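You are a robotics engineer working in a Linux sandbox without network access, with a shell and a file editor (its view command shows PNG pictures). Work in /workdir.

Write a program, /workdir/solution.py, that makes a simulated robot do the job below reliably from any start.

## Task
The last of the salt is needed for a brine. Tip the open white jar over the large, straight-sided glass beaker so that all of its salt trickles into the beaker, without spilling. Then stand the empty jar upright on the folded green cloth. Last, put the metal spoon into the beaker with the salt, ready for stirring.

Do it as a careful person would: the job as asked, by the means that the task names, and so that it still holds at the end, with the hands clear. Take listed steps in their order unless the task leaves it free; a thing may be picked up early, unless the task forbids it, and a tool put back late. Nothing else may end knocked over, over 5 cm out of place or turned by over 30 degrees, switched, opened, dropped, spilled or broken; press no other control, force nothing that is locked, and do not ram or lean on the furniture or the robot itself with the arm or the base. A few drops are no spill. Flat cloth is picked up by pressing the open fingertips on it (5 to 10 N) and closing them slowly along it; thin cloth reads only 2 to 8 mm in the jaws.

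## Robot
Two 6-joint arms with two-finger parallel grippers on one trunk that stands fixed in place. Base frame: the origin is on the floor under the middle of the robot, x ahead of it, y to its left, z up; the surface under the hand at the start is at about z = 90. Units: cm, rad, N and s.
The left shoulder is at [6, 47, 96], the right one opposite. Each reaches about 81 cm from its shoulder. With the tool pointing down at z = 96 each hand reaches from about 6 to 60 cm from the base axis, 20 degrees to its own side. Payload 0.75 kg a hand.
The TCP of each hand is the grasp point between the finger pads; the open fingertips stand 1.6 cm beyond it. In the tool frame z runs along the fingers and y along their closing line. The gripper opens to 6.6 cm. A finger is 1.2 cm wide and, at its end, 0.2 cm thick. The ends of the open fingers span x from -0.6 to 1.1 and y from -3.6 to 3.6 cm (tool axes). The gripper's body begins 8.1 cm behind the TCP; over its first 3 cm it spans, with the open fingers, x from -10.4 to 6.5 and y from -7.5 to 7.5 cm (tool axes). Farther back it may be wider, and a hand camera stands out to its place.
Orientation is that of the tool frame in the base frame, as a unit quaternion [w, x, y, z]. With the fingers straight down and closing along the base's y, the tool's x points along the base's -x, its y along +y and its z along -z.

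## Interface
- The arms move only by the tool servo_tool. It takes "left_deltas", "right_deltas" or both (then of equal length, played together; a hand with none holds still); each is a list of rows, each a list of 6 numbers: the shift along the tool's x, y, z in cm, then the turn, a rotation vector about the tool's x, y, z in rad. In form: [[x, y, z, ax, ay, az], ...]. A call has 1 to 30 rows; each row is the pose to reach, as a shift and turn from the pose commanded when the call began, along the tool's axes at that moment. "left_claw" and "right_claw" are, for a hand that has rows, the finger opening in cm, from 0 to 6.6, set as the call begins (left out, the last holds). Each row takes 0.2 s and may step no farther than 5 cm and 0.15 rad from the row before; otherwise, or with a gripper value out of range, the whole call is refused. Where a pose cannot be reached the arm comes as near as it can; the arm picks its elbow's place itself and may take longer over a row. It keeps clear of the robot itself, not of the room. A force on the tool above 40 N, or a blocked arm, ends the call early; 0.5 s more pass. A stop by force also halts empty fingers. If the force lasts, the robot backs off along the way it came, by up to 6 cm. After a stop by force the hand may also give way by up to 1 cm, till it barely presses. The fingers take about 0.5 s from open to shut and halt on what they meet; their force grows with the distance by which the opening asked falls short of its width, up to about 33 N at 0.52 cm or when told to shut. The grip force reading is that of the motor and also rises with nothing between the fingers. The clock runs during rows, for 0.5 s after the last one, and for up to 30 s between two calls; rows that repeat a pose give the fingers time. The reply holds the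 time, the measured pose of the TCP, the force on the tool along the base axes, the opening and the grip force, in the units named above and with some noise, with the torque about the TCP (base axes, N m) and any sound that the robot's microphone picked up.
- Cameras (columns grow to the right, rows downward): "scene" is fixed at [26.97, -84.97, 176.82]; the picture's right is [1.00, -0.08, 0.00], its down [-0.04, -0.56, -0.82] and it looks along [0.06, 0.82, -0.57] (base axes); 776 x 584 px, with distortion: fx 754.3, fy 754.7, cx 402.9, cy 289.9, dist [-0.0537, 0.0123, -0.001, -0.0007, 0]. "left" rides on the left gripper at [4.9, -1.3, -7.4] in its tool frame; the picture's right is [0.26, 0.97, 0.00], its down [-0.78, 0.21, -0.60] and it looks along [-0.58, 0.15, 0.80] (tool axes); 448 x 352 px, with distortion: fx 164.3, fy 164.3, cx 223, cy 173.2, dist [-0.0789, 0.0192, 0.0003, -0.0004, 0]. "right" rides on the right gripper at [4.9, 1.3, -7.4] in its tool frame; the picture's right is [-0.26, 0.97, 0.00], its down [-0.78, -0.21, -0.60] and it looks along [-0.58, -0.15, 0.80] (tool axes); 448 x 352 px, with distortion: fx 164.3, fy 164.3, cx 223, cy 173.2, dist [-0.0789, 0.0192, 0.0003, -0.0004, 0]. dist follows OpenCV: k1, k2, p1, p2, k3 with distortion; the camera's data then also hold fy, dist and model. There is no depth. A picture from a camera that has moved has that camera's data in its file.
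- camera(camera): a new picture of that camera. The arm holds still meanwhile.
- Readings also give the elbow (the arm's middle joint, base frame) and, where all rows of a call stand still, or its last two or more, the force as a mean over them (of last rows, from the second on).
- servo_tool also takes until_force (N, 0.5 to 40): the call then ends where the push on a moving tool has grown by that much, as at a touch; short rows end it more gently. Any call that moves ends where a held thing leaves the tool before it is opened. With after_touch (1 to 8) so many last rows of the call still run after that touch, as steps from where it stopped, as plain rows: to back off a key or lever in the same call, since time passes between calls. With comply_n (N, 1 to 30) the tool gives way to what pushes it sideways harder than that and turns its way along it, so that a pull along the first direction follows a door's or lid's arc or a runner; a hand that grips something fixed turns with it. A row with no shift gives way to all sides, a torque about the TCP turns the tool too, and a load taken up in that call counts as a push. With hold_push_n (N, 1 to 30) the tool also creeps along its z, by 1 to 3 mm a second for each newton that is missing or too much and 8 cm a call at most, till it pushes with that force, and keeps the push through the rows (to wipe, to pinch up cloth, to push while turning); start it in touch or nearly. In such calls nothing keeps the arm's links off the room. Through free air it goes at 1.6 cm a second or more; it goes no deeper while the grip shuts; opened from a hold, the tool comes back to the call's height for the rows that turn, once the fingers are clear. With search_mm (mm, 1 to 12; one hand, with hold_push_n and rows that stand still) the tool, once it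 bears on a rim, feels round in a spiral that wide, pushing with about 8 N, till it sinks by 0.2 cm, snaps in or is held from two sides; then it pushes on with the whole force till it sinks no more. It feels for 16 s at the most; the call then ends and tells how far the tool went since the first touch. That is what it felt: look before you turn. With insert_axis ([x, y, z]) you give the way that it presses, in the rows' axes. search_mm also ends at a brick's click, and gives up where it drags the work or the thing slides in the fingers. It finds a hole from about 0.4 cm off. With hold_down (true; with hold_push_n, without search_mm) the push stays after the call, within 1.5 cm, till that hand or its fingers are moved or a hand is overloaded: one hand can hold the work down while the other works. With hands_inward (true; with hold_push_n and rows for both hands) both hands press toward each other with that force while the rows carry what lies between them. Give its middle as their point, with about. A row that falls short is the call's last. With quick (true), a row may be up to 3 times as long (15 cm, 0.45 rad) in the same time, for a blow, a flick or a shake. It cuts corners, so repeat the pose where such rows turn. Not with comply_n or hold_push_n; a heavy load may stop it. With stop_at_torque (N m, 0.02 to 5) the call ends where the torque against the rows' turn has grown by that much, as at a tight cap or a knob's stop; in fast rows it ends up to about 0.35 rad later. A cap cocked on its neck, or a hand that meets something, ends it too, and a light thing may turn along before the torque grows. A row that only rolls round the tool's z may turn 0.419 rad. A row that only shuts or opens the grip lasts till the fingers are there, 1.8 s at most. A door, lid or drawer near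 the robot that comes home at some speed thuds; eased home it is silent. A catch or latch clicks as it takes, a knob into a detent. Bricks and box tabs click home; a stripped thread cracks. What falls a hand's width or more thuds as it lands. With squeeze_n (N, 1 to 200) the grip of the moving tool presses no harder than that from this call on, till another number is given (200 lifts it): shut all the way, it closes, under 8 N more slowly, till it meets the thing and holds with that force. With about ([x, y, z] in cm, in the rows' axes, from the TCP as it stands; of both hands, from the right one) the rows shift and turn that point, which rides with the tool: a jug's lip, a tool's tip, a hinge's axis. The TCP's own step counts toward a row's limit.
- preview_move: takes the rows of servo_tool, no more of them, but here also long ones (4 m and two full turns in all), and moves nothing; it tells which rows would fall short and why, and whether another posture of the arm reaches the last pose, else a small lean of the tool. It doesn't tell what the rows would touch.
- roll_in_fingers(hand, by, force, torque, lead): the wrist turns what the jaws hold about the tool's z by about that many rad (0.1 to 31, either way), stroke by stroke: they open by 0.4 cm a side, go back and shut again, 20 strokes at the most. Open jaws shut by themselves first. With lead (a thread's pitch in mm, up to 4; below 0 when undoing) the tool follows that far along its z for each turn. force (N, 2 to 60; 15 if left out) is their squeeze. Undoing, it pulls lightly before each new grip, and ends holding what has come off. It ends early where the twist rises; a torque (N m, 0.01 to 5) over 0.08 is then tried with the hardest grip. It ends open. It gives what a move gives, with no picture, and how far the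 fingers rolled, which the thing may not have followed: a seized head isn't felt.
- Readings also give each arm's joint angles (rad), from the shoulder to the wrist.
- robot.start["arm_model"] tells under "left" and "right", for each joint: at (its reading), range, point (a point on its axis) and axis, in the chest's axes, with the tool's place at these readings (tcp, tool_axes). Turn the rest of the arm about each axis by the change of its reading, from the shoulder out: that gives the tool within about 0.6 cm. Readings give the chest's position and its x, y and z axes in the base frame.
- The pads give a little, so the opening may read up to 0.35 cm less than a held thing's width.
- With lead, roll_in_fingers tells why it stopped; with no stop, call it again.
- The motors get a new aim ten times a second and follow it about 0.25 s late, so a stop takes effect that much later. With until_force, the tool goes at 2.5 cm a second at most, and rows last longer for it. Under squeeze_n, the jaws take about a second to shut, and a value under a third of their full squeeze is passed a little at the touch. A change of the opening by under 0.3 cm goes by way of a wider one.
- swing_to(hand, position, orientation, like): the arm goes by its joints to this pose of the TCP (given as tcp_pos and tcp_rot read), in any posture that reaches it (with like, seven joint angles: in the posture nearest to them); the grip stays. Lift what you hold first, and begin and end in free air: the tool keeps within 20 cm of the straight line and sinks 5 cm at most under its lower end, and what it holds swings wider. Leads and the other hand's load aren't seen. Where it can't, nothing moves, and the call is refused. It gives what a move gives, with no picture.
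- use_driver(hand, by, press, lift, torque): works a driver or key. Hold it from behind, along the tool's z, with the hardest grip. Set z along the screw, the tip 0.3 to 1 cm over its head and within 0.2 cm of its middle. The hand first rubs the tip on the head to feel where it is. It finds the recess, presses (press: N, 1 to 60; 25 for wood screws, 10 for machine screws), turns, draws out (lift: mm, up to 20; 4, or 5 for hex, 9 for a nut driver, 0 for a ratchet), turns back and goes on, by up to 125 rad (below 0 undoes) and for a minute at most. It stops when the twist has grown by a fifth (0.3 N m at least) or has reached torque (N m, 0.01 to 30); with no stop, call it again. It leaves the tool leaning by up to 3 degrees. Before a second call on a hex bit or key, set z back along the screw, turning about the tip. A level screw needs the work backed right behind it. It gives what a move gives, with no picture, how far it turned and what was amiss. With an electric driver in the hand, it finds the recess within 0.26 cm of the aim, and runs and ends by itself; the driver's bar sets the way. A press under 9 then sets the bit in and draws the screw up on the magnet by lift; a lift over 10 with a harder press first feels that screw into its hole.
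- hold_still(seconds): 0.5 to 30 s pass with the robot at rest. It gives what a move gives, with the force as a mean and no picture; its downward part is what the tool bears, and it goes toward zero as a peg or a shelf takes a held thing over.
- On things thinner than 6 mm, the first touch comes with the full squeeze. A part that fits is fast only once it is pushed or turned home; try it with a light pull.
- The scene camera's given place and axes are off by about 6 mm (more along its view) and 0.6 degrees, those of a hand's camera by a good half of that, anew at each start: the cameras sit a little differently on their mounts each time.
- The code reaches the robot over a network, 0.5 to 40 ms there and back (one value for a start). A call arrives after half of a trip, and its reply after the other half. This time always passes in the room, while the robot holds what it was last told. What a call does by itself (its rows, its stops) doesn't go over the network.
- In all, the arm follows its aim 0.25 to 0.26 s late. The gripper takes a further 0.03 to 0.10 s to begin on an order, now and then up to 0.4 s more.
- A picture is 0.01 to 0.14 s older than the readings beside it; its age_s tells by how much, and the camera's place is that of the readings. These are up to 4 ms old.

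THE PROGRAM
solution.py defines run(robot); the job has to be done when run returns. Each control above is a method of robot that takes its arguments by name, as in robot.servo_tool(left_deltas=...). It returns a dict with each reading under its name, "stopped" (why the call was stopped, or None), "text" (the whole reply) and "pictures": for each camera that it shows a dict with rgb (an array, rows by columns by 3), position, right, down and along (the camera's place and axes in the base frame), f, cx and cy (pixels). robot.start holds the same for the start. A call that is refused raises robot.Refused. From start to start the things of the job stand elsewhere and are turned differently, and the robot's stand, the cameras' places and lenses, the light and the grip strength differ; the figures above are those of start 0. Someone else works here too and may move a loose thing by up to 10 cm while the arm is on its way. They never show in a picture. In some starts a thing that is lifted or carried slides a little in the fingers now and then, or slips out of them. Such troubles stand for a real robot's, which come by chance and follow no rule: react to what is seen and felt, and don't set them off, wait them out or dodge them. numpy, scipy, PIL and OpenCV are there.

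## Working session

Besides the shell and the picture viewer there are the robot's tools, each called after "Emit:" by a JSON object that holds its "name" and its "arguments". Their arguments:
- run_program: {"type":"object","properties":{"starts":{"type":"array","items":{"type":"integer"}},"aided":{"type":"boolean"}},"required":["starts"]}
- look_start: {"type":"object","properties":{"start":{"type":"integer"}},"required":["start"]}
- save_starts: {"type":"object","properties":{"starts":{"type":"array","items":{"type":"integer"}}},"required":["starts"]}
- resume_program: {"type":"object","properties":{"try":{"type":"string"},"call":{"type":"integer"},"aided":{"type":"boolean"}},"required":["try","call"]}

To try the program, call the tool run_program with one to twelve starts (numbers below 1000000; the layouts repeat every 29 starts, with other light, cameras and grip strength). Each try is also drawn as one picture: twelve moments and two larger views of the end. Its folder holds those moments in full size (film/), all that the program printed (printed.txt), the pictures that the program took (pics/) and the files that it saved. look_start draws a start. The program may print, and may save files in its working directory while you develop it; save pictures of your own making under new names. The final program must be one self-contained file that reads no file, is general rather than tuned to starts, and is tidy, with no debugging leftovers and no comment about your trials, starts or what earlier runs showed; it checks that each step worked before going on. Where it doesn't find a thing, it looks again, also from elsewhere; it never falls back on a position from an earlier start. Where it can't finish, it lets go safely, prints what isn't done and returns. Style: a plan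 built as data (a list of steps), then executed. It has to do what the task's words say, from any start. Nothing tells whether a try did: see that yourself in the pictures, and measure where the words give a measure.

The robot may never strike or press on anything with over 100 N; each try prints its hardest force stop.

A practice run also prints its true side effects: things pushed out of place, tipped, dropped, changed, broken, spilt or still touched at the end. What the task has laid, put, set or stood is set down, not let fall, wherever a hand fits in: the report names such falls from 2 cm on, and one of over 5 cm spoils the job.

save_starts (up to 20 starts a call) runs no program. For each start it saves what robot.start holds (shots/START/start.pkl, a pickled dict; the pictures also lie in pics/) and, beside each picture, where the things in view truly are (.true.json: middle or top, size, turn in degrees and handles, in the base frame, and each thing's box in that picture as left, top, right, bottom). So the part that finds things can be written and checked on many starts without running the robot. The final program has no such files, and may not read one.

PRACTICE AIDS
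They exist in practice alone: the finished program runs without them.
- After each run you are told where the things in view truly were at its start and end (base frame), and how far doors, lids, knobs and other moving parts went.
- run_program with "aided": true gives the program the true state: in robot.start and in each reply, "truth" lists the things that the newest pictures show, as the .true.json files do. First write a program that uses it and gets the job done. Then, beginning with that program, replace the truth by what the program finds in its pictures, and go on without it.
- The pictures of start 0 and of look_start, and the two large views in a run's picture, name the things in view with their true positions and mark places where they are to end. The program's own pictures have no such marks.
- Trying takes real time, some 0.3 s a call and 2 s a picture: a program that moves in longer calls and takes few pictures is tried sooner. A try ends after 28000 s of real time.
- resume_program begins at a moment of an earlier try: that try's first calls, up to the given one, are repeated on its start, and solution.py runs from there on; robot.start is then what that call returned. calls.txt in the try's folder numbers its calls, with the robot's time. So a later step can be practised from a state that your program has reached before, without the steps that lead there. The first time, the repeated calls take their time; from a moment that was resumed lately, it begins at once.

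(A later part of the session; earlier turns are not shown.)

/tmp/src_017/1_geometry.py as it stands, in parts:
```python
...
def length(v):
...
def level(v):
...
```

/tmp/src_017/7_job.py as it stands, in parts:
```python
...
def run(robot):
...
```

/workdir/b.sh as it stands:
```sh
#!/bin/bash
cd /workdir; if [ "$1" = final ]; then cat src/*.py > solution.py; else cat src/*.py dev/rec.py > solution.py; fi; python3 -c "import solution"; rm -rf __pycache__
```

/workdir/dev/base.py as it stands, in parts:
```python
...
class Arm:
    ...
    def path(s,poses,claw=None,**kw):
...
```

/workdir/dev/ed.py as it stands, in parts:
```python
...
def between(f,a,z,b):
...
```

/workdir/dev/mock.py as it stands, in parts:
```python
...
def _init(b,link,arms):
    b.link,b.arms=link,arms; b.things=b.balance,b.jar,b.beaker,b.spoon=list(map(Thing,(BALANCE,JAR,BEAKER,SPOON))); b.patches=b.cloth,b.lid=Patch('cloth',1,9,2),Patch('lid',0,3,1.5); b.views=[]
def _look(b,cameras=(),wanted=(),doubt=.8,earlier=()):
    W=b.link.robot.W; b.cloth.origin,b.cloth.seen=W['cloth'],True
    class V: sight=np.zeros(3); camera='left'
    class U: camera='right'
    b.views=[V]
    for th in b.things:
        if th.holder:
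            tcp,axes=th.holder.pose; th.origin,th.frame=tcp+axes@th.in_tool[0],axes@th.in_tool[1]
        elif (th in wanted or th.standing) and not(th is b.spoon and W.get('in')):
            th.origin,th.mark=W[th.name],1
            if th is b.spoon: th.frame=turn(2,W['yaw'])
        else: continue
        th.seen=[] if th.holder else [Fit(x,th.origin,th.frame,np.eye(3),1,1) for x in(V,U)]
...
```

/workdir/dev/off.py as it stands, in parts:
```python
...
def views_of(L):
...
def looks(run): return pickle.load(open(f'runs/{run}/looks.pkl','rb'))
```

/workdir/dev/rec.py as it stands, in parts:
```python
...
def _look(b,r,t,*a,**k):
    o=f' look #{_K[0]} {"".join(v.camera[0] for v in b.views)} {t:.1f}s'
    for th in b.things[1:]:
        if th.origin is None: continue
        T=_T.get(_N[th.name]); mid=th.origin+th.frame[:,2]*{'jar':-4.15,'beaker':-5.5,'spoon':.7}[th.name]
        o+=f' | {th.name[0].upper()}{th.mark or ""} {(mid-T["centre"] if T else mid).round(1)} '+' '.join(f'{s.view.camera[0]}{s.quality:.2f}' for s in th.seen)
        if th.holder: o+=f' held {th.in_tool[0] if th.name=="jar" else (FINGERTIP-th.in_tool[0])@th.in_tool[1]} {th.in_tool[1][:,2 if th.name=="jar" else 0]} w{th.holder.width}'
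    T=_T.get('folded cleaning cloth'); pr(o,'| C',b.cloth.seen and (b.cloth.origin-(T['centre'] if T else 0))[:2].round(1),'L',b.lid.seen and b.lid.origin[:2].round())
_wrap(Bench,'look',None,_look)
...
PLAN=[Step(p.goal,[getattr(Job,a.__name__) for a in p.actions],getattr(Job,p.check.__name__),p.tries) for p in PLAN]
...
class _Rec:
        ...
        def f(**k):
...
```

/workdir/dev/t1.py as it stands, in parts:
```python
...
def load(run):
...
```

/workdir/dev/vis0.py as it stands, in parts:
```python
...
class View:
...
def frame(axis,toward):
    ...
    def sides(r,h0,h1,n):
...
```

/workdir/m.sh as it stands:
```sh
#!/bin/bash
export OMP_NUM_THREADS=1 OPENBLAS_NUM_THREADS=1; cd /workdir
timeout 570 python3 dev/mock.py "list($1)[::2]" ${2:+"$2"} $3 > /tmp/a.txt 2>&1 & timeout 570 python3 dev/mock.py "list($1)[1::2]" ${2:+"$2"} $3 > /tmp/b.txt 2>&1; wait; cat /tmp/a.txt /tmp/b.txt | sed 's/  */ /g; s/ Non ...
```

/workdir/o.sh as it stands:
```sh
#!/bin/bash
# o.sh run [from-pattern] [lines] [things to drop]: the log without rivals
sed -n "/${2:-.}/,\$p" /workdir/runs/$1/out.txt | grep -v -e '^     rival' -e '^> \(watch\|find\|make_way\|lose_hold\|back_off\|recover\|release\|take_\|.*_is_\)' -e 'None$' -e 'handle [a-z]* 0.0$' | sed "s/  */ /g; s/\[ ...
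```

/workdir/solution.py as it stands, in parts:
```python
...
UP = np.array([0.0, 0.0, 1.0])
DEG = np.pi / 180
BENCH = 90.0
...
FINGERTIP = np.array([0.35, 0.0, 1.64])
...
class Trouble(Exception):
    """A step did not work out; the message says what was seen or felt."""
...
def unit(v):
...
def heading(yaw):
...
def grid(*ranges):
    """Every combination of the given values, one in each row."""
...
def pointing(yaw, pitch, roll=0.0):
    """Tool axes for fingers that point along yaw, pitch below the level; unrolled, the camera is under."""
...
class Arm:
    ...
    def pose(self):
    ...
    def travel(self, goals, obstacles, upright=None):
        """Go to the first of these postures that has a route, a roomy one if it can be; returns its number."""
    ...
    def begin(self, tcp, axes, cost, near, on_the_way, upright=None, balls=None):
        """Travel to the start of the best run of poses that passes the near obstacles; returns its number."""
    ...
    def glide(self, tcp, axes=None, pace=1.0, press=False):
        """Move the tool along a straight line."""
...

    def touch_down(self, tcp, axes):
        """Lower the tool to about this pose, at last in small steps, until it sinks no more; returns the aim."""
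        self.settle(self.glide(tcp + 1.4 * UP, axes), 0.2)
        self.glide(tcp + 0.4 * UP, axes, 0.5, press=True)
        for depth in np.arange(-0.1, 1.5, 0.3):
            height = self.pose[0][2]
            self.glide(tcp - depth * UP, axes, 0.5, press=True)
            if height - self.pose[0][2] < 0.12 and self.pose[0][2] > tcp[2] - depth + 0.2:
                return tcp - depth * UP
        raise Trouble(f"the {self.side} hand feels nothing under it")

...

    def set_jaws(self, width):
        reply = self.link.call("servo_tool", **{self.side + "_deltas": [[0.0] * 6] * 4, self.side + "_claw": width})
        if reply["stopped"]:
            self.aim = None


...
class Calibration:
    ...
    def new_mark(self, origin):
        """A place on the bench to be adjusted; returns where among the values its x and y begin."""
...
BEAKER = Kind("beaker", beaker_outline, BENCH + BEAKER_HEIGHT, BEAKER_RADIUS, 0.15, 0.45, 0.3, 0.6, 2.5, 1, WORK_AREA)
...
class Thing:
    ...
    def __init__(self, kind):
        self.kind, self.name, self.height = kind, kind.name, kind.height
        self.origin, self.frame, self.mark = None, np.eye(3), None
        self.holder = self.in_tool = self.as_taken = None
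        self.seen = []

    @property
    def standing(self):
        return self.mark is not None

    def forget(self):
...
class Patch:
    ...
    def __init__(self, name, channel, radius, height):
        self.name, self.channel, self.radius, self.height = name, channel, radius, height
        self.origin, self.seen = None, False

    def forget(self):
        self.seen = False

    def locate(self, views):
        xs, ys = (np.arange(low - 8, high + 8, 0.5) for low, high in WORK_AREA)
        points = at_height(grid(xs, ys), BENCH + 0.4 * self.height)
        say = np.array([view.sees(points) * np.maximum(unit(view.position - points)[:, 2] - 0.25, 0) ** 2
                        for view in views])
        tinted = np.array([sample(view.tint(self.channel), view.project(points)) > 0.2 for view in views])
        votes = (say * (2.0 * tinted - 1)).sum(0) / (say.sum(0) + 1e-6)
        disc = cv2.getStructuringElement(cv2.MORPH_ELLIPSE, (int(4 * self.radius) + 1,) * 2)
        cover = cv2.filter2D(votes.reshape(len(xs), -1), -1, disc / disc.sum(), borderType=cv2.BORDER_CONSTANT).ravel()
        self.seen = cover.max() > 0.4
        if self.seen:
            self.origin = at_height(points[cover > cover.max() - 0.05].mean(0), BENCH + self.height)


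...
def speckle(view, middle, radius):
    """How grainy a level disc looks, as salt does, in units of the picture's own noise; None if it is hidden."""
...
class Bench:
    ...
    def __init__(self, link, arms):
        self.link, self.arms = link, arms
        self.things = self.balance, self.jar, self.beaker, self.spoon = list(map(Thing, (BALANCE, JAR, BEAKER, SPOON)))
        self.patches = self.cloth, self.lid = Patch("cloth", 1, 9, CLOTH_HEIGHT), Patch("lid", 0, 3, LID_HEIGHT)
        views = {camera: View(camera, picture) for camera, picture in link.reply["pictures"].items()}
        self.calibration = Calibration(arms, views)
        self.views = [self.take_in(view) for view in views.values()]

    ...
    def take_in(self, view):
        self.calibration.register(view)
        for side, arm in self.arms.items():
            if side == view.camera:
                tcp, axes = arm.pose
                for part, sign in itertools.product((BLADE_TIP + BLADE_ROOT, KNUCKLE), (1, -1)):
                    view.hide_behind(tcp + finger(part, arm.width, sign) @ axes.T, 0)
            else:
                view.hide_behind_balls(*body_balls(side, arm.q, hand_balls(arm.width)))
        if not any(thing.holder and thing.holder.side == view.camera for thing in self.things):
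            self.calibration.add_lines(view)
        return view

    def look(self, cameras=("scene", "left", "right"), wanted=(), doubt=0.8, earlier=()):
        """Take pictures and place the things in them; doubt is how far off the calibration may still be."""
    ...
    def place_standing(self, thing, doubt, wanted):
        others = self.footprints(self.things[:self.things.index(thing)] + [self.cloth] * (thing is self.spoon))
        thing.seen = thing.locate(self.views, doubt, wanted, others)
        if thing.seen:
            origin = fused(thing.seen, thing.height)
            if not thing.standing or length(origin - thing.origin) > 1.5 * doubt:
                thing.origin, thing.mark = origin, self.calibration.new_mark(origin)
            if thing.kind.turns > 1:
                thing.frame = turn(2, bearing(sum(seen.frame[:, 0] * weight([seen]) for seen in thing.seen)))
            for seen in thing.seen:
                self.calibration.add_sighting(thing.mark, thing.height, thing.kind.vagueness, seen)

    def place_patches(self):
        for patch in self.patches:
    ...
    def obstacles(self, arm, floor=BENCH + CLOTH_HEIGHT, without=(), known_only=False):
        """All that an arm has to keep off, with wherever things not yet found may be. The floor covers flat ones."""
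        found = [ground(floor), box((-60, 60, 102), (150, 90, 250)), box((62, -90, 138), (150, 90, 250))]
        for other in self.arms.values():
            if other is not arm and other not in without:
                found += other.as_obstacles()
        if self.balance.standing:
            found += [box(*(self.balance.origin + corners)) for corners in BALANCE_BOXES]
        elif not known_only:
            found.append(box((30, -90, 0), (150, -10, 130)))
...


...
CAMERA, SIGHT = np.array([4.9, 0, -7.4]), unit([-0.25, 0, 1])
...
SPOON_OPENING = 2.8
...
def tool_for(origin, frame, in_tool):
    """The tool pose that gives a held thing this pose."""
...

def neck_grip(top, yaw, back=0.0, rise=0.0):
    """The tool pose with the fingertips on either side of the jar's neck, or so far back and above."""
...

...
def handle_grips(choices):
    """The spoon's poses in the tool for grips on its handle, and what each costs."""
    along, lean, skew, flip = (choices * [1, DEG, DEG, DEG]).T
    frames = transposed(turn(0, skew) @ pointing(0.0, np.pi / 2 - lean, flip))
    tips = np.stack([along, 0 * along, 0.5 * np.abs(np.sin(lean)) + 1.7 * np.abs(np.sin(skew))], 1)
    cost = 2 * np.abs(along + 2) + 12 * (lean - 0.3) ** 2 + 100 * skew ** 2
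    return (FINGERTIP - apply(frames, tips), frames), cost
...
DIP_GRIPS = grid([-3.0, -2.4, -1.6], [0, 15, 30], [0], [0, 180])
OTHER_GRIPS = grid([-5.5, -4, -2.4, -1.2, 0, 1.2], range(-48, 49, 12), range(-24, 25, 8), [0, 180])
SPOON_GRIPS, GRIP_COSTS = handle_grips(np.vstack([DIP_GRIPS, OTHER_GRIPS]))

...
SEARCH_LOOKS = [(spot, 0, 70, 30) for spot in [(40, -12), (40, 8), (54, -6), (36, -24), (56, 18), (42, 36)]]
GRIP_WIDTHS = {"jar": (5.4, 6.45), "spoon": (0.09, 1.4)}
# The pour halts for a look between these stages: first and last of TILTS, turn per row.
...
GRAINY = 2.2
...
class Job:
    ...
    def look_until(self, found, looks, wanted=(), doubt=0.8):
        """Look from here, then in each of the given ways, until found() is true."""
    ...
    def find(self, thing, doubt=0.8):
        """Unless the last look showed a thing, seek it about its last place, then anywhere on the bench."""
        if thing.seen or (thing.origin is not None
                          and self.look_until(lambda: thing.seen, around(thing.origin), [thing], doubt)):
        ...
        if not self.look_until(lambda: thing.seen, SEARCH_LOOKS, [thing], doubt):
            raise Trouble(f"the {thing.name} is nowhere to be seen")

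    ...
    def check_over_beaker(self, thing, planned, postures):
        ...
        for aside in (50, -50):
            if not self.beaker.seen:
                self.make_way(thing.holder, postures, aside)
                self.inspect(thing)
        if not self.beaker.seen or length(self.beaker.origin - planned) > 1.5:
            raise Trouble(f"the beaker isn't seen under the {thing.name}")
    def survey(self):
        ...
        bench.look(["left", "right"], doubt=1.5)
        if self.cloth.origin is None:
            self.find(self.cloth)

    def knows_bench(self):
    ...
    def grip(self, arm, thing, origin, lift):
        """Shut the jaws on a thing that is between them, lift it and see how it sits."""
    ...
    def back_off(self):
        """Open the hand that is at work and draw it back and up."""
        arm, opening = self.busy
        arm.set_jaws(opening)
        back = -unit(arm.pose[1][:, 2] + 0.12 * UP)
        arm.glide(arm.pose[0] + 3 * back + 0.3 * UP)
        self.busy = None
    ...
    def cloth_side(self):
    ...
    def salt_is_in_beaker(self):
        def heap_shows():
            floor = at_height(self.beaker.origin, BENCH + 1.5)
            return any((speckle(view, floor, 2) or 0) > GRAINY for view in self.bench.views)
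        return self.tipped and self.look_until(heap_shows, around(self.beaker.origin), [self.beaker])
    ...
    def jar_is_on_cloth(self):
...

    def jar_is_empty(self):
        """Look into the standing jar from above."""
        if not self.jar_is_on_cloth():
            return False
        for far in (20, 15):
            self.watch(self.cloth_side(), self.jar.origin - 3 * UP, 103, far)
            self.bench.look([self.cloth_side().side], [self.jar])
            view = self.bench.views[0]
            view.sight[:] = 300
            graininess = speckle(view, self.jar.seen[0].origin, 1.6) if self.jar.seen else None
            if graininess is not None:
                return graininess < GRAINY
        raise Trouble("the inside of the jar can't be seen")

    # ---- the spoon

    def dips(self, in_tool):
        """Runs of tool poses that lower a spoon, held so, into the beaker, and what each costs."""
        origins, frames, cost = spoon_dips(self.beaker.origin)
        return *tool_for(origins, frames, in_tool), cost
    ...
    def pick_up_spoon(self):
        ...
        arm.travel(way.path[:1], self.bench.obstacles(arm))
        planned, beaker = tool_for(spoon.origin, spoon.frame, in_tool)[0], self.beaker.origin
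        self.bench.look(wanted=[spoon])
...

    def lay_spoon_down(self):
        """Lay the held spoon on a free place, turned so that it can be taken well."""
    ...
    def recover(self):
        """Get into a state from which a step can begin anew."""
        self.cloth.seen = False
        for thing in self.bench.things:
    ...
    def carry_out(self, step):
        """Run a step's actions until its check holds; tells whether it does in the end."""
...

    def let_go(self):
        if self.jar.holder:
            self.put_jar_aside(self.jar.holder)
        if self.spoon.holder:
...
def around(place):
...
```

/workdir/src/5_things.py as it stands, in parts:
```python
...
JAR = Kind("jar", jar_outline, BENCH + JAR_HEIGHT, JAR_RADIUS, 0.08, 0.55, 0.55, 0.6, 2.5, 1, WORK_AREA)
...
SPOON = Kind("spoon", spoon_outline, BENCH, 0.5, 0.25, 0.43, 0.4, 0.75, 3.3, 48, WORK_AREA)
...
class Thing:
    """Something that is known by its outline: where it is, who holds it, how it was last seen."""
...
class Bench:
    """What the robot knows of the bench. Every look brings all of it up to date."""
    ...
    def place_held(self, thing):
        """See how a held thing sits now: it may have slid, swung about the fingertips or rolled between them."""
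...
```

View /workdir/pics/v.png

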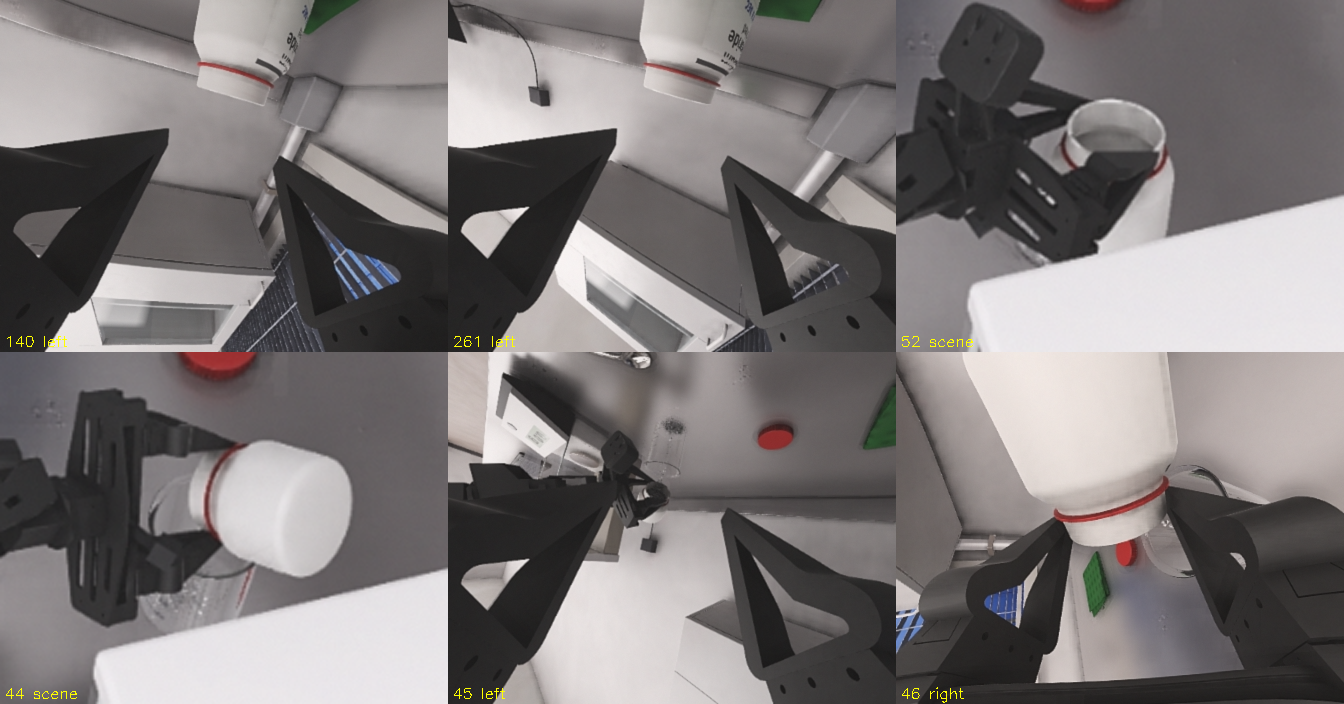

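```bash
cd /workdir && for s in 31 50; do ./o.sh 017_start$s 'pick_up_spoon' 400 JB | grep -v -e '^ [lr] ' -e 'jaws [126]' -e '^> [^l]' | cut -c1-110; done; cat /tmp/sp.txt
```

```text
 look #110 slr 6.0s 
 look #114 slr 6.3s | S28 [-0.8 -0. 0.] s0.69 r0.71 
 look #120 slr 0.7s | S28 [-0.8 -0.3 0.] s0.56 r0.77 
 jaws 0 0.91 21.1
 look #131 slr 0.7s | S [-5.5 4.9 -0.4] held [-2.34 0.01 0.51] [-0.97 0. 0.26] w0.49 
 look #135 slr 0.7s | S [0.7 -0.4 -8.] held [-2.64 -0.03 -1.72] [0.13 0. 0.99] w0.49 
!! the right arm can't follow that path
 look #138 slr 0.8s | S [0.1 -0.6 -7.7] held [-1.84 -0.03 -1.71] [0.16 0. 0.99] w0.49 
> lay_spoon_down
 look #144 slr 0.8s | S [6. -3.9 -1.2] held [-2.9 0. 0.28] [-0.79 0. 0.61] w0.49 
 look #154 slr 2.7s | S30 [-0.6 -0.3 0.] s0.70 l0.67 r0.70 
 look #161 slr 0.8s | S30 [-0.7 -0.3 0.] s0.48 l0.68 r0.67 
 jaws 0 0.68 21.2
 look #172 slr 0.8s | S [-0.3 -0.6 -0.1] held [-3.4 -0.01 0.36] [0.84 0. 0.54] w0.67 
 look #177 slr 0.8s | S [-0.4 -0.2 -0.4] held [-3.4 -0.01 0.36] [0.82 0. 0.58] w0.67 
 look #182 slr 0.9s | S [-0.9 -0.4 0.] held [-3.01 -0.01 0.3] [0.9 0. 0.44] w0.67 
 look #190 slr 0.9s | S [-1.1 -0.3 -5.8] 
 leaning_handle h 0.71
cpu 50.843523687
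 look #76 slr 5.3s 
 look #80 slr 6.2s 
 look #84 slr 6.2s 
 look #88 slr 6.5s | S26 [0.5 0.5 0.] s0.69 l0.59 r0.72 
 look #94 slr 2.4s | S26 [0.7 0.4 0.] l0.65 r0.65 
 jaws 0 0.53 32.7
 look #107 slr 0.6s | S [0.8 -0. -0.] held [-1.19 -0.91 0.85] [-0.83 0.18 -0.52] w0.19 
> lay_spoon_down
 look #113 slr 0.5s | S [0.4 0.4 0.] held [-1.19 -0.91 0.85] [-0.83 0.18 -0.52] w0.19 
 look #124 slr 2.2s | S28 [0.5 0.1 0.] l0.65 r0.63 
 look #131 slr 0.6s | S28 [0.7 -0. 0.] l0.75 
 jaws 0 0.63 33.0
 look #145 slr 0.5s | S [0.9 -0.1 -0.1] held [-3.2 0.01 0.54] [-0.85 0. 0.53] w0.63 
 look #150 slr 0.6s | S [-1.9 0. 2.] held [-3.25 0.01 1.29] [-0.63 0. -0.77] w0.63 
!! the spoon has shifted in the fingers
 look #153 slr 0.5s | S [-1.9 0. 2.] held [-3.25 0.01 1.29] [-0.63 0. -0.77] w0.63 
> lay_spoon_down
 look #159 slr 0.5s | S [1.1 0.1 -0.7] held [-3.2 0.01 1.48] [-0.91 0. 0.41] w0.63 
 look #170 slr 2.3s | S30 [0.7 0. 0.] s0.79 l0.58 r0.68 
 look #177 slr 0.6s | S30 [0.7 0.1 0.] r0.74 
 jaws 0 0.67 32.9
 look #188 slr 0.6s | S [0.7 0. 0.1] held [-3.03 0. 0.51] [0.88 -0. 0.47] w0.67 
 look #193 slr 0.6s | S [1. -0.1 -0.1] held [-3.23 0. 0.5] [0.84 -0. 0.54] w0.67 
 look #198 slr 0.5s | S [1. -0.1 -0.2] held [-3.23 0. 0.5] [0.84 -0. 0.54] w0.67 
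 look #206 slr 0.8s | S [1.3 0.3 -6.1] 
 leaning_handle h 0.49
cpu 66.38596362
[(('known', 'WRONG'), 1), (('known', 'none'), 37), (('known', 'ok'), 77), (('new', 'WRONG'), 4), (('new', 'none'), 68), (('new', 'ok'), 43), (('stale', 'WRONG'), 5), (('stale', 'none'), 65), (('stale', 'ok'), 45)] first look Counter({'none': 3, 'ok': 1})
new 013_16#100 e2.9 r0.55/0.8 | stale 013_16#100 e2.9 l0.73/0.6 r0.67/0.9 | new 014_40#50 e1.5 l0.73/0.6 r0.77/0.5 | stale 014_40#50 e2.2 l0.72/0.6 r0.71/0.5 | known 014_40#209 e5.3 l0.71/0.6 r0.72/0.5 | stale 014_40#209 e4.2 l0.58/0.8 r0.50/0.4 | new 014_40#234 e6.0 l0.56/0.6 r0.61/0.6 | stale 014_40#234 e4.1 l0.60/0.8 r0.49/0.4 | new 014_42#136 e23.3 r0.66/1.0 | stale 017_40#158 e0.2 s0.57/0.3 r0.69/0.8
[(('known', 'WRONG'), 1), (('known', 'none'), 32), (('known', 'ok'), 82), (('new', 'WRONG'), 1), (('new', 'none'), 70), (('new', 'ok'), 44), (('stale', 'none'), 73), (('stale', 'ok'), 42)] first look Counter({'none': 3, 'ok': 1})
new 014_40#209 e5.5 l0.54/0.6 r0.60/0.5 | known 014_40#209 e5.3 l0.59/0.6 r0.62/0.5
```

```bash
cd /workdir && cat > dev/tr.py <<'E'
import pickle,sys
log=pickle.load(open(f'runs/{sys.argv[1]}/log.pkl','rb')); last=None; a,b=map(int,sys.argv[3:5])
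for i,(n,k,r) in enumerate(log):
    for t in (r.get('truth') or []) if isinstance(r,dict) else []:
        if sys.argv[2] in t['name'] and (t['centre'],t['yaw'])!=last and a<=i<=b: last=t['centre'],t['yaw']; print(i,*last,end='; ')
print()
E
python3 dev/tr.py 017_start31 spoon 110 146; python3 dev/sh.py runs/017_start31 0.8 3 '[120,131,135]' right; cp pics/v.png pics/v1.png; python3 dev/sh.py runs/017_start50 0.8 3 '[144,149,150]' left; python3 -c "
import cv2,numpy as np; cv2.imwrite('pics/v.png',np.vstack([cv2.imread('pics/v1.png'),cv2.imread('pics/v.png')]))"; tail -2 /tmp/sp.txt
```

```text
110 [36.8, -11.9, 90.7] 132.0; 121 [42.0, -16.8, 90.7] 131.0; 122 [42.1, -16.7, 90.7] 131.0; 124 [42.3, -16.5, 90.8] 131.0; 125 [41.9, -16.8, 90.8] 131.0; 126 [41.9, -16.9, 90.8] 131.0; 127 [41.5, -17.2, 90.9] 125.0; 128 [42.0, -17.0, 95.0] 131.0; 131 [41.9, -17.0, 95.0] 131.0; 132 [58.3, -3.8, 117.5] -169.0; 140 [49.1, -11.2, 102.5] 68.0; 141 [36.2, -6.5, 96.0] -31.0; 144 [36.3, -6.4, 96.0] -31.0; 145 [36.3, -6.4, 92.4] -31.0; 146 [36.3, -6.4, 91.6] -31.0; 
[(('known', 'WRONG'), 1), (('known', 'none'), 119), (('known', 'ok'), 15), (('new', 'none'), 123), (('new', 'ok'), 12), (('stale', 'none'), 123), (('stale', 'ok'), 12)] first look Counter({'none': 25, 'ok': 9})
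known 012_7#72 e1.9 s0.75/0.6
```

View /workdir/pics/v.png

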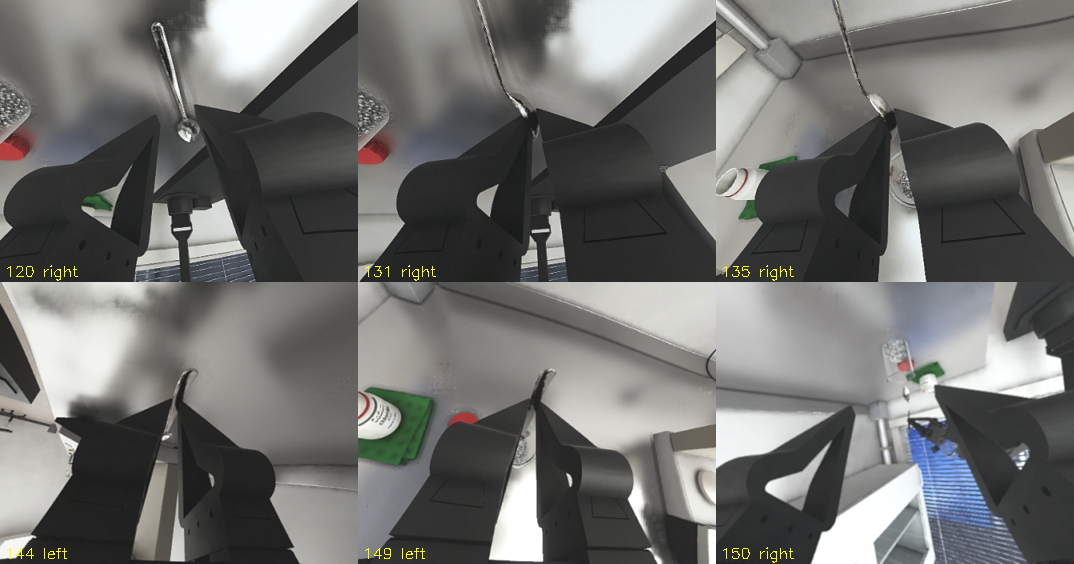

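```bash
cd /workdir && cat > dev/ev4.py <<'E'
# place_held on recorded looks
exec(open('dev/off.py').read()); import multiprocessing as mp; from types import SimpleNamespace as NS
def job(run):
    cv2.setNumThreads(1); R=[]; cur={}
    for L in looks(run):
        for name,kind,tn,dz in(('jar',JAR,'salt jar',-4.15),('spoon',SPOON,'sample spoon',.7)):
            side=L['things'][name][2]
            if not side: cur.pop(name,0); continue
            if name not in sys.argv[1]: continue
            b=Bench.__new__(Bench); b.views=views_of(L); th=Thing(kind); b.jar=th if name=='jar' else None
            th.holder=NS(side=side,pose=L['poses'][side],width=L['widths'][side] if 'widths' in L else 1); th.in_tool=cur.get(name,L['before'][name]) if 'before' in L else None
            if th.in_tool is None: continue
            for v in b.views:
                v.softened={}
                if name=='jar':
                    far=length(L['things']['jar'][0]-3.8*L['things']['jar'][1][:,2]-v.position); v.sight[(abs(v.sight-far)<1.5)|(cv2.dilate(v.red,np.ones((5,5)))>.25)]=300
            g=th.in_tool; b.place_held(th); cur[name]=th.in_tool; e=th.origin+dz*th.frame[:,2]-L['truth'][tn]['centre']
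            be=level(L['things']['beaker'][0]-L['truth']['large beaker']['centre']); e-=be*(length(be)<1.5)
            R.append((name,length(e),f"{run[:3]}_{run[9:]}#{L['k']} e{length(e):.1f} sw{np.arccos(min(1,g[1][:,0]@th.in_tool[1][:,0])):.1f} w{th.holder.width} f{np.sign(g[1][0,0]):.0f}"))
    return R
with mp.Pool(2,maxtasksperchild=1) as p: R=sum(p.map(job,[f[5:-4] for f in sorted(glob.glob('data/*.pkl'))],1),[])
for n in('jar','spoon'):
    r=sorted([x for x in R if x[0]==n],key=lambda x:-x[1])
    if r: print(n,len(r),np.percentile([x[1] for x in r],[50,75,90]),' | '.join(x[2] for x in r[:(4 if n=='jar' else 16)]))
E
export OMP_NUM_THREADS=1 OPENBLAS_NUM_THREADS=1; SRC=/tmp/src_017 python3 dev/ev4.py jarspoon; python3 dev/ev4.py jarspoon
```

```text
jar 329 [0.22 0.32 0.42] 014_40#171 e0.7 sw0.0 w6.12 f-1 | 014_30#56 e0.7 sw0.0 w5.94 f-1 | 012_8#39 e0.6 sw0.0 w6.15 f-1 | 014_30#31 e0.6 sw0.0 w6.07 f-1
spoon 127 [0.36 0.59 1.96] 017_31#135 e8.1 sw1.4 w0.49 f-1 | 017_31#138 e7.8 sw0.0 w0.49 f1 | 017_31#144 e7.8 sw1.0 w0.49 f1 | 017_31#131 e7.3 sw0.0 w0.49 f-1 | 014_30#95 e4.7 sw0.9 w0.81 f1 | 013_20#99 e3.9 sw0.7 w0.78 f-1 | 013_20#103 e3.8 sw0.0 w0.78 f-1 | 014_43#203 e3.6 sw0.1 w0.13 f1 | 014_43#206 e3.6 sw0.0 w0.13 f1 | 014_43#210 e3.6 sw0.0 w0.13 f1 | 017_50#150 e3.2 sw1.4 w0.63 f-1 | 017_50#153 e3.2 sw0.0 w0.63 f-1 | 017_41#226 e2.4 sw0.3 w0.46 f-1 | 017_43#182 e1.6 sw0.5 w0.65 f1 | 017_43#194 e1.6 sw0.0 w0.65 f1 | 017_43#190 e1.6 sw0.0 w0.65 f1
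jar 329 [0.23 0.32 0.39] 014_30#56 e0.7 sw0.0 w5.94 f-1 | 014_30#31 e0.6 sw0.0 w6.07 f-1 | 017_40#133 e0.6 sw0.0 w6.07 f-1 | 014_30#39 e0.5 sw0.0 w6.06 f-1
spoon 127 [0.31 0.49 0.82] 017_31#131 e3.8 sw0.1 w0.49 f-1 | 017_31#144 e2.4 sw0.1 w0.49 f-1 | 017_41#226 e2.3 sw0.2 w0.46 f-1 | 017_43#136 e2.2 sw0.0 w0.65 f1 | 017_43#133 e2.2 sw0.1 w0.65 f1 | 014_46#169 e1.8 sw0.2 w0.8 f1 | 014_43#203 e1.8 sw0.4 w0.13 f1 | 014_43#210 e1.3 sw0.0 w0.13 f1 | 014_43#206 e1.2 sw0.0 w0.13 f1 | 013_16#171 e1.2 sw0.1 w0.75 f1 | 013_20#99 e1.1 sw0.2 w0.78 f-1 | 014_42#153 e1.0 sw0.0 w0.81 f1 | 014_35#93 e0.9 sw0.1 w0.57 f-1 | 014_30#95 e0.8 sw0.1 w0.81 f1 | 014_30#138 e0.7 sw0.0 w0.81 f1 | 014_44#99 e0.7 sw0.1 w0.79 f-1
```

```bash
cd /workdir && cat > /tmp/e.py <<'E'
import sys; sys.path.insert(0,'dev'); from ed import *
# 1. the beaker from two sides
sub('5','''        self.seen = []

    @property
    def standing(self):
        return self.mark is not None
''','''        self.seen, self.seen_from = [], []

    @property
    def standing(self):
        return self.mark is not None

    @property
    def found(self):
        """Whether the last look showed it. Clear glass must have shown at this place from two sides."""
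        if not self.seen or self.kind is not BEAKER:
            return bool(self.seen)
        return np.inner(self.seen_from, self.seen_from).min() < np.cos(25 * DEG)
''')
sub('5','''                thing.origin, thing.mark = origin, self.calibration.new_mark(origin)
''','''                thing.origin, thing.mark, thing.seen_from = origin, self.calibration.new_mark(origin), []
''')
sub('5','''thing.kind.vagueness, seen)
''','''thing.kind.vagueness, seen)
                thing.seen_from.append(unit(seen.view.position - origin))
''')
sub('5','''        self.origin, self.seen = None, False

    def forget(self):
        self.seen = False
''','''        self.origin, self.found = None, False

    def forget(self):
        self.found = False
''')
sub('5','''        self.seen = cover.max() > 0.4
        if self.seen:''','''        self.found = cover.max() > 0.4
        if self.found:''')
between('7','        if thing.seen or (thing.origin is not None','            raise Trouble(f"the {thing.name} is nowhere','''        if thing.found or (thing.origin is not None
                           and self.look_until(lambda: thing.found, around(thing.origin), [thing], doubt)):
            return
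        thing.forget()
        if not self.look_until(lambda: thing.found, SEARCH_LOOKS, [thing], doubt):
''')
sub('7','            if not self.beaker.seen:','            if not self.beaker.found:')
sub('7','if not self.beaker.seen or','if not self.beaker.found or')
sub('7','self.cloth.seen = False','self.cloth.forget()')
sub('7','''            return any((speckle(view, floor, 2) or 0) > GRAINY for view in self.bench.views)''','''            return self.beaker.found and any((speckle(view, floor, 2) or 0) > GRAINY for view in self.bench.views)''')
sub('dev/rec.py','b.cloth.seen','b.cloth.found'); sub('dev/rec.py','b.lid.seen','b.lid.found')
sub('dev/mock.py','b.cloth.seen','b.cloth.found'); sub('dev/mock.py','th.origin,th.mark=W[th.name],1','th.origin,th.mark,th.seen_from=W[th.name],1,np.eye(3)')
# 2. last look before the jaws shut on the spoon
between('7','        planned, beaker = tool_for(spoon.origin','    def lay_spoon_down','''        planned, beaker = spoon.origin, self.beaker.origin
        self.bench.look(wanted=[spoon])
        if not spoon.found or length(spoon.origin - planned) > 1.5 or length(self.beaker.origin - beaker) > 1.5:
            raise Trouble("the spoon or the beaker is no longer where it was")
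        self.busy = arm, SPOON_OPENING
        tcp, axes = tool_for(spoon.origin, spoon.frame, in_tool)
        pressed = arm.touch_down(tcp, axes, 0.42)
        self.bench.look(["scene", arm.side], [spoon])
        if length(tool_for(spoon.origin, spoon.frame, in_tool)[0] - tcp) > 1.2:
            raise Trouble("the spoon is no longer between the fingers")
        self.attempts[side] += (GRIP_CHOICES == GRIP_CHOICES[way.number]).mean(1) ** 2
        arm.set_jaws(1.6)
        arm.glide(pressed - abs(axes[2, 1]) * UP, axes, 0.5, press=True)
        self.grip(arm, spoon, spoon.origin, 4)

''')
sub('7','"spoon": (0.09, 1.4)','"spoon": (0.09, 0.87)')
sub('6','SPOON_GRIPS, GRIP_COSTS = handle_grips(np.vstack([DIP_GRIPS, OTHER_GRIPS]))','GRIP_CHOICES = np.vstack([DIP_GRIPS, OTHER_GRIPS])\nSPOON_GRIPS, GRIP_COSTS = handle_grips(GRIP_CHOICES)')
sub('6','''    """The spoon's poses in the tool for grips on its handle, and what each costs."""
''','''    """The spoon's poses in the tool for grips on its handle, and what each costs.

    The pads get round the handle's arch, but hardly under its flat end. Unrolled, the camera sees the bowl.
    """
''')
sub('6','along, lean, skew, flip = (choices','along, lean, skew, roll = (choices')
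sub('6','np.pi / 2 - lean, flip))','np.pi / 2 - lean, roll))')
sub('6','cost = 2 * np.abs(along + 2) + 12 * (lean - 0.3) ** 2 + 100 * skew ** 2','cost = np.interp(along, [-5.5, -3, -1, 1.2], [30, 2, 0, 2]) + 12 * (lean - 0.3) ** 2 + 100 * skew ** 2 + 0.6 * roll')
# 3. touch
sub('2','def touch_down(self, tcp, axes):','def touch_down(self, tcp, axes, lag=0.2):')
sub('2','until it sinks no more; returns the aim."""','until it stays lag short; returns the aim."""')
sub('2','tcp[2] - depth + 0.2:','tcp[2] - depth + lag:')
sub('2','np.arange(-0.1, 1.5, 0.3)','np.arange(-0.1, 1.3 + lag, 0.3)')
# 4. ease off before opening
sub('7','''        arm.set_jaws(opening)
        back = -unit(arm.pose[1][:, 2] + 0.12 * UP)
''','''        tcp, axes = arm.pose
        if tcp[2] < BENCH + 3:
            arm.glide(tcp + (0.15 + opening / 2 * abs(axes[2, 1])) * UP)
        arm.set_jaws(opening)
        back = -unit(axes[:, 2] + 0.12 * UP)
''')
sub('7','"""Open the hand that is at work and draw it back and up."""','"""Open the hand that is at work, its fingertips off the bench, and draw it back and up."""')
# 6. looking into the jar
sub('6','def neck_grip','''def overlooks(top):
    """Tool poses from which the hand's camera looks down into the jar, and what each costs."""
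    yaw, slant, roll, far = (grid(range(0, 360, 15), [0, 8, 16], [0, 180], [13, 16, 19]) * [DEG, DEG, DEG, 1]).T
    axes = pointing(yaw, np.pi / 2 - slant + 0.3 * np.cos(roll), roll)
    eyes = top + far[:, None] * unit(UP - slant[:, None] * heading(yaw))
    return (eyes - axes @ CAMERA)[:, None], axes[:, None], 15 * slant + roll


def neck_grip''')
between('7','    def jar_is_empty','    # ---- the spoon','''    def jar_is_empty(self):
        """Look into the standing jar from above. Where no camera gets there, its time upside down has to do."""
        if not self.jar_is_on_cloth():
            return False
        arm, jar = self.cloth_side(), self.jar
        try:
            arm.begin(*overlooks(jar.origin), self.bench.obstacles(arm), self.bench.obstacles(arm))
        except NoRoute:
            print("The jar stands too far off for a look into it.")
            return True
        self.bench.look([arm.side], [jar])
        view = self.bench.views[0]
        view.sight[:] = 300
        graininess = speckle(view, jar.seen[0].origin, 1.6) if jar.found else None
        if graininess is None:
            raise Trouble("the inside of the jar can't be seen")
        return graininess < GRAINY

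''')
# 7. giving up
sub('5','''        self.link, self.arms = link, arms
        self.things''','''        self.link, self.arms, self.searched_out = link, arms, False
        self.things''')
sub('5','''        for other in self.arms.values():
            if other is not arm''','''        known_only |= self.searched_out
        for other in self.arms.values():
            if other is not arm''')
sub('7','''    def let_go(self):
''','''    def let_go(self):
        self.bench.searched_out = True
''')
sub('2','''    def set_jaws(self, width):
        reply = self.link.call("servo_tool", **{self.side + "_deltas": [[0.0] * 6] * 4, self.side + "_claw": width})
''','''    def set_jaws(self, width):
        reply = self.link.call("servo_tool", **{self.side + "_deltas": [[0.0] * 6] * 4, self.side + "_claw": width})
''')
E
python3 /tmp/e.py; ./b.sh; ./m.sh 'range(29)' '[None,1]' | cut -c1-220
cat > dev/stress.py <<'E'

def _run(robot):
    job=Job(robot); job.carry_out(PLAN[0]); sp=job.spoon; F=open('stress.txt','w'); SQ=[200]
    call=job.link.call
    def call2(c,**a):
        if any(k.endswith('_claw') for k in a): a['squeeze_n']=SQ[0] if 0 in (a.get('left_claw'),a.get('right_claw')) else 200
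        return call(c,**a)
    job.link.call=call2
    for n,sq in enumerate(([10,200]*4)[int(robot.start['left_tcp_pos'][0]*100)%2:][:6]):
        SQ[0]=sq; o=f'{sq}: '; job.attempts[:]=0
        try:
            if sp.holder: job.lay_spoon_down()
            job.pick_up_spoon()
            it=sp.as_taken; arm=sp.holder
            o+=f'{arm.side[0]} {((FINGERTIP-it[0])@it[1])[0]:.1f}/{np.arcsin(it[1][2,0])/DEG:.0f}/{np.arcsin(it[1][2,1])/DEG:.0f}/{np.sign(it[1][0,0]):.0f} F{job.link.reply[arm.side+"_finger_force"]} w{arm.width}'
            tcp,axes,cost=job.dips(sp.in_tool); home=arm.glide(arm.pose[0]+3*UP)
            shift=level(arm.pose[0]-job.beaker.origin)*.6
            for k in range(3):
                arm.begin(tcp[:,:1]+shift,axes[:,:1],cost,job.bench.obstacles(arm),job.bench.obstacles(arm)); o+=f' {arm.width}'
                arm.travel([home],job.bench.obstacles(arm)); o+=f' {arm.width}'
            job.lay_spoon_down()
        except Trouble as t:
            o+=f' !{str(t)[:100].split("there: ")[-1]}'; job.recover()
        print(o,file=F,flush=True)
E
cat src/*.py dev/rec.py dev/stress.py > solution.py
```

```text
Traceback (most recent call last):
 File "/workdir/dev/mock.py", line 93, in <module>
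 R,txt,line=trial(s,seed,sys.argv[3] if len(sys.argv)>3 else)
 ~~~~~^^^^^^^^^^^^^^^^^^^^^^^^^^^^^^^^^^^^^^^^^^^^^^^^^
 File "/workdir/dev/mock.py", line 87, in trial
 with contextlib.redirect_stdout(out): run(R)
 ~~~^^^
 File "<string>", line 1933, in run
 File "<string>", line 1885, in carry_out
 File "<string>", line 1493, in survey
 File "<string>", line 1446, in watch
 File "<string>", line 1234, in obstacles
AttributeError: 'Bench' object has no attribute 'searched_out'
Traceback (most recent call last):
 File "/workdir/dev/mock.py", line 93, in <module>
 R,txt,line=trial(s,seed,sys.argv[3] if len(sys.argv)>3 else)
 ~~~~~^^^^^^^^^^^^^^^^^^^^^^^^^^^^^^^^^^^^^^^^^^^^^^^^^
 File "/workdir/dev/mock.py", line 87, in trial
 with contextlib.redirect_stdout(out): run(R)
 ~~~^^^
 File "<string>", line 1933, in run
 File "<string>", line 1885, in carry_out
 File "<string>", line 1493, in survey
 File "<string>", line 1446, in watch
 File "<string>", line 1234, in obstacles
AttributeError: 'Bench' object has no attribute 'searched_out'
```

```bash
cd /workdir && python3 - <<'E'
import sys; sys.path.insert(0,'dev'); from ed import *
sub('dev/mock.py','b.link,b.arms=link,arms;','b.link,b.arms,b.searched_out=link,arms,False;')
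sub('7','''        if self.cloth.origin is None:
            self.find(self.cloth)
''','''        self.find(self.beaker)
        if self.cloth.origin is None:
            self.find(self.cloth)
''')
E
./b.sh; ./m.sh 'range(29)' '[None,1]' | cut -c1-220; cat src/*.py dev/rec.py dev/stress.py > solution.py
```

```text
13 1 beaker->[39. -5.] t142 cpu36 lJ P1:30/0.0 rS -1.2/-0/0 dipinf ['the right arm has no clear way there.'] Not done
```

Emit:
{"name": "run_program", "arguments": {"starts": [43,31,38,41], "aided": true}}

```text
start 43: the program ran to its end; ended at 500 s after 258 calls; force stops 0; side effects: none; picture: runs/018_start43/film.png
truly, at the start (base frame, cm): salt jar middle [32.7, 17.7, 94.1], turned -146.0 degrees; large beaker middle [59.1, -3.6, 95.6], turned -157.0 degrees; folded cleaning cloth middle [43.9, 41.6, 91.0], turned 158.0 degrees; sample spoon middle [32.8, -1.7, 90.7], turned -165.0 degrees; analytical balance door middle [38.2, -35.2, 111.8], turned to 0.0 degrees (shut 0.0, open 100.0); analytical balance tare key middle [29.0, -40.0, 95.6], slid to -0.0 (shut 0.0, open 0.2); plastic beaker middle [39.0, -73.0, 95.6], turned 100.0 degrees; analytical balance middle [43.8, -35.0, 109.2], turned 0.0 degrees; analytical balance weighing pan middle [47.0, -35.0, 97.0], slid to -0.0 (shut 0.0, open 0.1); standards drawer middle [41.5, 38.3, 74.7], slid to 0.0 (shut 0.0, open 38.0)
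truly, at the end (base frame, cm): salt jar middle [32.7, 17.7, 94.1], turned -146.0 degrees; large beaker middle [59.1, -3.6, 95.6], turned -157.0 degrees; folded cleaning cloth middle [43.9, 41.6, 91.0], turned 158.0 degrees; sample spoon middle [31.8, -4.6, 90.7], turned 90.0 degrees; analytical balance door middle [38.2, -35.2, 111.8], turned to 0.0 degrees (shut 0.0, open 100.0); lid middle [57.3, 15.0, 90.7], turned 0.0 degrees; analytical balance weighing pan middle [47.0, -35.0, 97.0], slid to -0.0 (shut 0.0, open 0.1); archive drawer middle [41.5, -21.5, 74.7], slid to 0.0 (shut 0.0, open 38.0); analytical balance middle [43.8, -35.0, 109.2], turned 0.0 degrees
truly, parts that move: analytical balance door turns from 0 (shut) to 100 (open) degrees: 0 at the start, 0 to 0 on the way, 0 at the end; analytical balance tare key slides from 0 (shut) to 2 (open) mm: -0 at the start, -0 to -0 on the way, -0 at the end; analytical balance weighing pan slides from 0 (shut) to 1 (open) mm: -0 at the start, -0 to -0 on the way, -0 at the end; standards drawer slides from 0 (shut) to 380 (open) mm: 0 at the start, 0 to 0 on the way, 0 at the end; archive drawer slides from 0 (shut) to 380 (open) mm: 0 at the start, 0 to 0 on the way, 0 at the end

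start 31: the program ran to its end; ended at 408 s after 227 calls; force stops 2, the hardest at 40 N; side effects: none; picture: runs/018_start31/film.png
truly, at the start (base frame, cm): salt jar middle [44.4, 19.4, 94.1], turned 123.0 degrees; large beaker middle [55.7, -4.9, 95.6], turned 100.0 degrees; folded cleaning cloth middle [48.4, 38.3, 91.0], turned -160.0 degrees; sample spoon middle [36.8, -11.9, 90.7], turned 132.0 degrees; analytical balance door middle [43.2, -35.2, 111.8], turned to 0.0 degrees (shut 0.0, open 100.0); analytical balance tare key middle [34.0, -40.0, 95.6], slid to -0.0 (shut 0.0, open 0.2); analytical balance middle [48.8, -35.0, 109.2], turned 0.0 degrees; analytical balance weighing pan middle [52.0, -35.0, 97.0], slid to -0.0 (shut 0.0, open 0.1); plastic beaker middle [44.0, -73.0, 95.6], turned 100.0 degrees
truly, at the end (base frame, cm): salt jar middle [44.4, 19.4, 94.1], turned 123.0 degrees; large beaker middle [55.7, -4.9, 95.6], turned 100.0 degrees; folded cleaning cloth middle [48.4, 38.3, 91.0], turned -160.0 degrees; sample spoon middle [40.3, 0.1, 90.7], turned 77.0 degrees; lid middle [58.0, 5.0, 90.7], turned 0.0 degrees; analytical balance door middle [43.2, -35.2, 111.8], turned to 0.0 degrees (shut 0.0, open 100.0); analytical balance weighing pan middle [52.0, -35.0, 97.0], slid to -0.0 (shut 0.0, open 0.1); archive drawer middle [46.5, -21.5, 74.7], slid to 0.0 (shut 0.0, open 38.0); analytical balance middle [48.8, -35.0, 109.2], turned 0.0 degrees; analytical balance tare key middle [34.0, -40.0, 95.6], slid to -0.0 (shut 0.0, open 0.2)
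truly, parts that move: analytical balance door turns from 0 (shut) to 100 (open) degrees: 0 at the start, 0 to 0 on the way, 0 at the end; analytical balance tare key slides from 0 (shut) to 2 (open) mm: -0 at the start, -0 to -0 on the way, -0 at the end; analytical balance weighing pan slides from 0 (shut) to 1 (open) mm: -0 at the start, -0 to -0 on the way, -0 at the end; standards drawer slides from 0 (shut) to 380 (open) mm: 0 at the start, 0 to 0 on the way, 0 at the end; archive drawer slides from 0 (shut) to 380 (open) mm: 0 at the start, 0 to 0 on the way, 0 at the end

start 38: the program ran to its end; ended at 430 s after 237 calls; force stops 3, the hardest at 40 N; side effects: none; picture: runs/018_start38/film.png
truly, at the start (base frame, cm): salt jar middle [30.6, 38.6, 94.1], turned -91.0 degrees; large beaker middle [50.6, 5.7, 95.6], turned 99.0 degrees; folded cleaning cloth middle [49.1, 41.6, 91.0], turned -14.0 degrees; sample spoon middle [31.9, 8.7, 90.7], turned -59.0 degrees; analytical balance door middle [38.2, -25.2, 111.8], turned to 0.0 degrees (shut 0.0, open 100.0); analytical balance tare key middle [29.0, -30.0, 95.6], slid to -0.0 (shut 0.0, open 0.2); plastic beaker middle [39.0, -63.0, 95.6], turned 100.0 degrees; analytical balance middle [43.8, -25.0, 109.2], turned 0.0 degrees; analytical balance weighing pan middle [47.0, -25.0, 97.0], slid to -0.0 (shut 0.0, open 0.1); lid middle [47.9, 25.0, 90.7], turned 0.0 degrees; standards drawer middle [41.5, 48.3, 74.7], slid to 0.0 (shut 0.0, open 38.0)
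truly, at the end (base frame, cm): salt jar middle [30.6, 38.6, 94.1], turned -91.0 degrees; large beaker middle [50.6, 5.7, 95.6], turned 99.0 degrees; folded cleaning cloth middle [49.1, 41.6, 91.0], turned -14.0 degrees; sample spoon middle [32.1, 10.8, 90.7], turned -91.0 degrees; analytical balance door middle [38.2, -25.2, 111.8], turned to 0.0 degrees (shut 0.0, open 100.0); lid middle [47.9, 25.0, 90.7], turned 0.0 degrees; analytical balance middle [43.8, -25.0, 109.2], turned 0.0 degrees; analytical balance weighing pan middle [47.0, -25.0, 97.0], slid to -0.0 (shut 0.0, open 0.1); analytical balance tare key middle [29.0, -30.0, 95.6], slid to -0.0 (shut 0.0, open 0.2); archive drawer middle [41.5, -11.5, 74.7], slid to 0.0 (shut 0.0, open 38.0); standards drawer middle [41.5, 48.3, 74.7], slid to 0.0 (shut 0.0, open 38.0)
truly, parts that move: analytical balance door turns from 0 (shut) to 100 (open) degrees: 0 at the start, 0 to 0 on the way, 0 at the end; analytical balance tare key slides from 0 (shut) to 2 (open) mm: -0 at the start, -0 to -0 on the way, -0 at the end; analytical balance weighing pan slides from 0 (shut) to 1 (open) mm: -0 at the start, -0 to -0 on the way, -0 at the end; standards drawer slides from 0 (shut) to 380 (open) mm: 0 at the start, 0 to 0 on the way, 0 at the end; archive drawer slides from 0 (shut) to 380 (open) mm: 0 at the start, 0 to 0 on the way, 0 at the end

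start 41: the program ran to its end; ended at 311 s after 162 calls; force stops 0; side effects: none; picture: runs/018_start41/film.png
truly, at the start (base frame, cm): salt jar middle [41.4, 7.1, 94.1], turned -165.0 degrees; large beaker middle [61.2, -6.2, 95.6], turned -87.0 degrees; folded cleaning cloth middle [59.0, 32.3, 91.0], turned 97.0 degrees; sample spoon middle [51.5, -5.5, 90.7], turned 85.0 degrees; analytical balance door middle [38.2, -40.2, 111.8], turned to 0.0 degrees (shut 0.0, open 100.0); analytical balance tare key middle [29.0, -45.0, 95.6], slid to -0.0 (shut 0.0, open 0.2); analytical balance middle [43.8, -40.0, 109.2], turned 0.0 degrees; analytical balance weighing pan middle [47.0, -40.0, 97.0], slid to -0.0 (shut 0.0, open 0.1); plastic beaker middle [39.0, -78.0, 95.6], turned 100.0 degrees
truly, at the end (base frame, cm): salt jar middle [41.4, 7.1, 94.1], turned -165.0 degrees; large beaker middle [61.2, -6.2, 95.6], turned -87.0 degrees; folded cleaning cloth middle [59.0, 32.3, 91.0], turned 97.0 degrees; sample spoon middle [43.1, -5.6, 90.7], turned -71.0 degrees; analytical balance door middle [38.2, -40.2, 111.8], turned to 0.0 degrees (shut 0.0, open 100.0); lid middle [71.8, 10.0, 90.7], turned 0.0 degrees; analytical balance middle [43.8, -40.0, 109.2], turned 0.0 degrees; analytical balance weighing pan middle [47.0, -40.0, 97.0], slid to -0.0 (shut 0.0, open 0.1); analytical balance tare key middle [29.0, -45.0, 95.6], slid to -0.0 (shut 0.0, open 0.2)
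truly, parts that move: analytical balance door turns from 0 (shut) to 100 (open) degrees: 0 at the start, 0 to 0 on the way, 0 at the end; analytical balance tare key slides from 0 (shut) to 2 (open) mm: -0 at the start, -0 to -0 on the way, -0 at the end; analytical balance weighing pan slides from 0 (shut) to 1 (open) mm: -0 at the start, -0 to -0 on the way, -0 at the end; archive drawer slides from 0 (shut) to 380 (open) mm: 0 at the start, 0 to 0 on the way, 0 at the end
```

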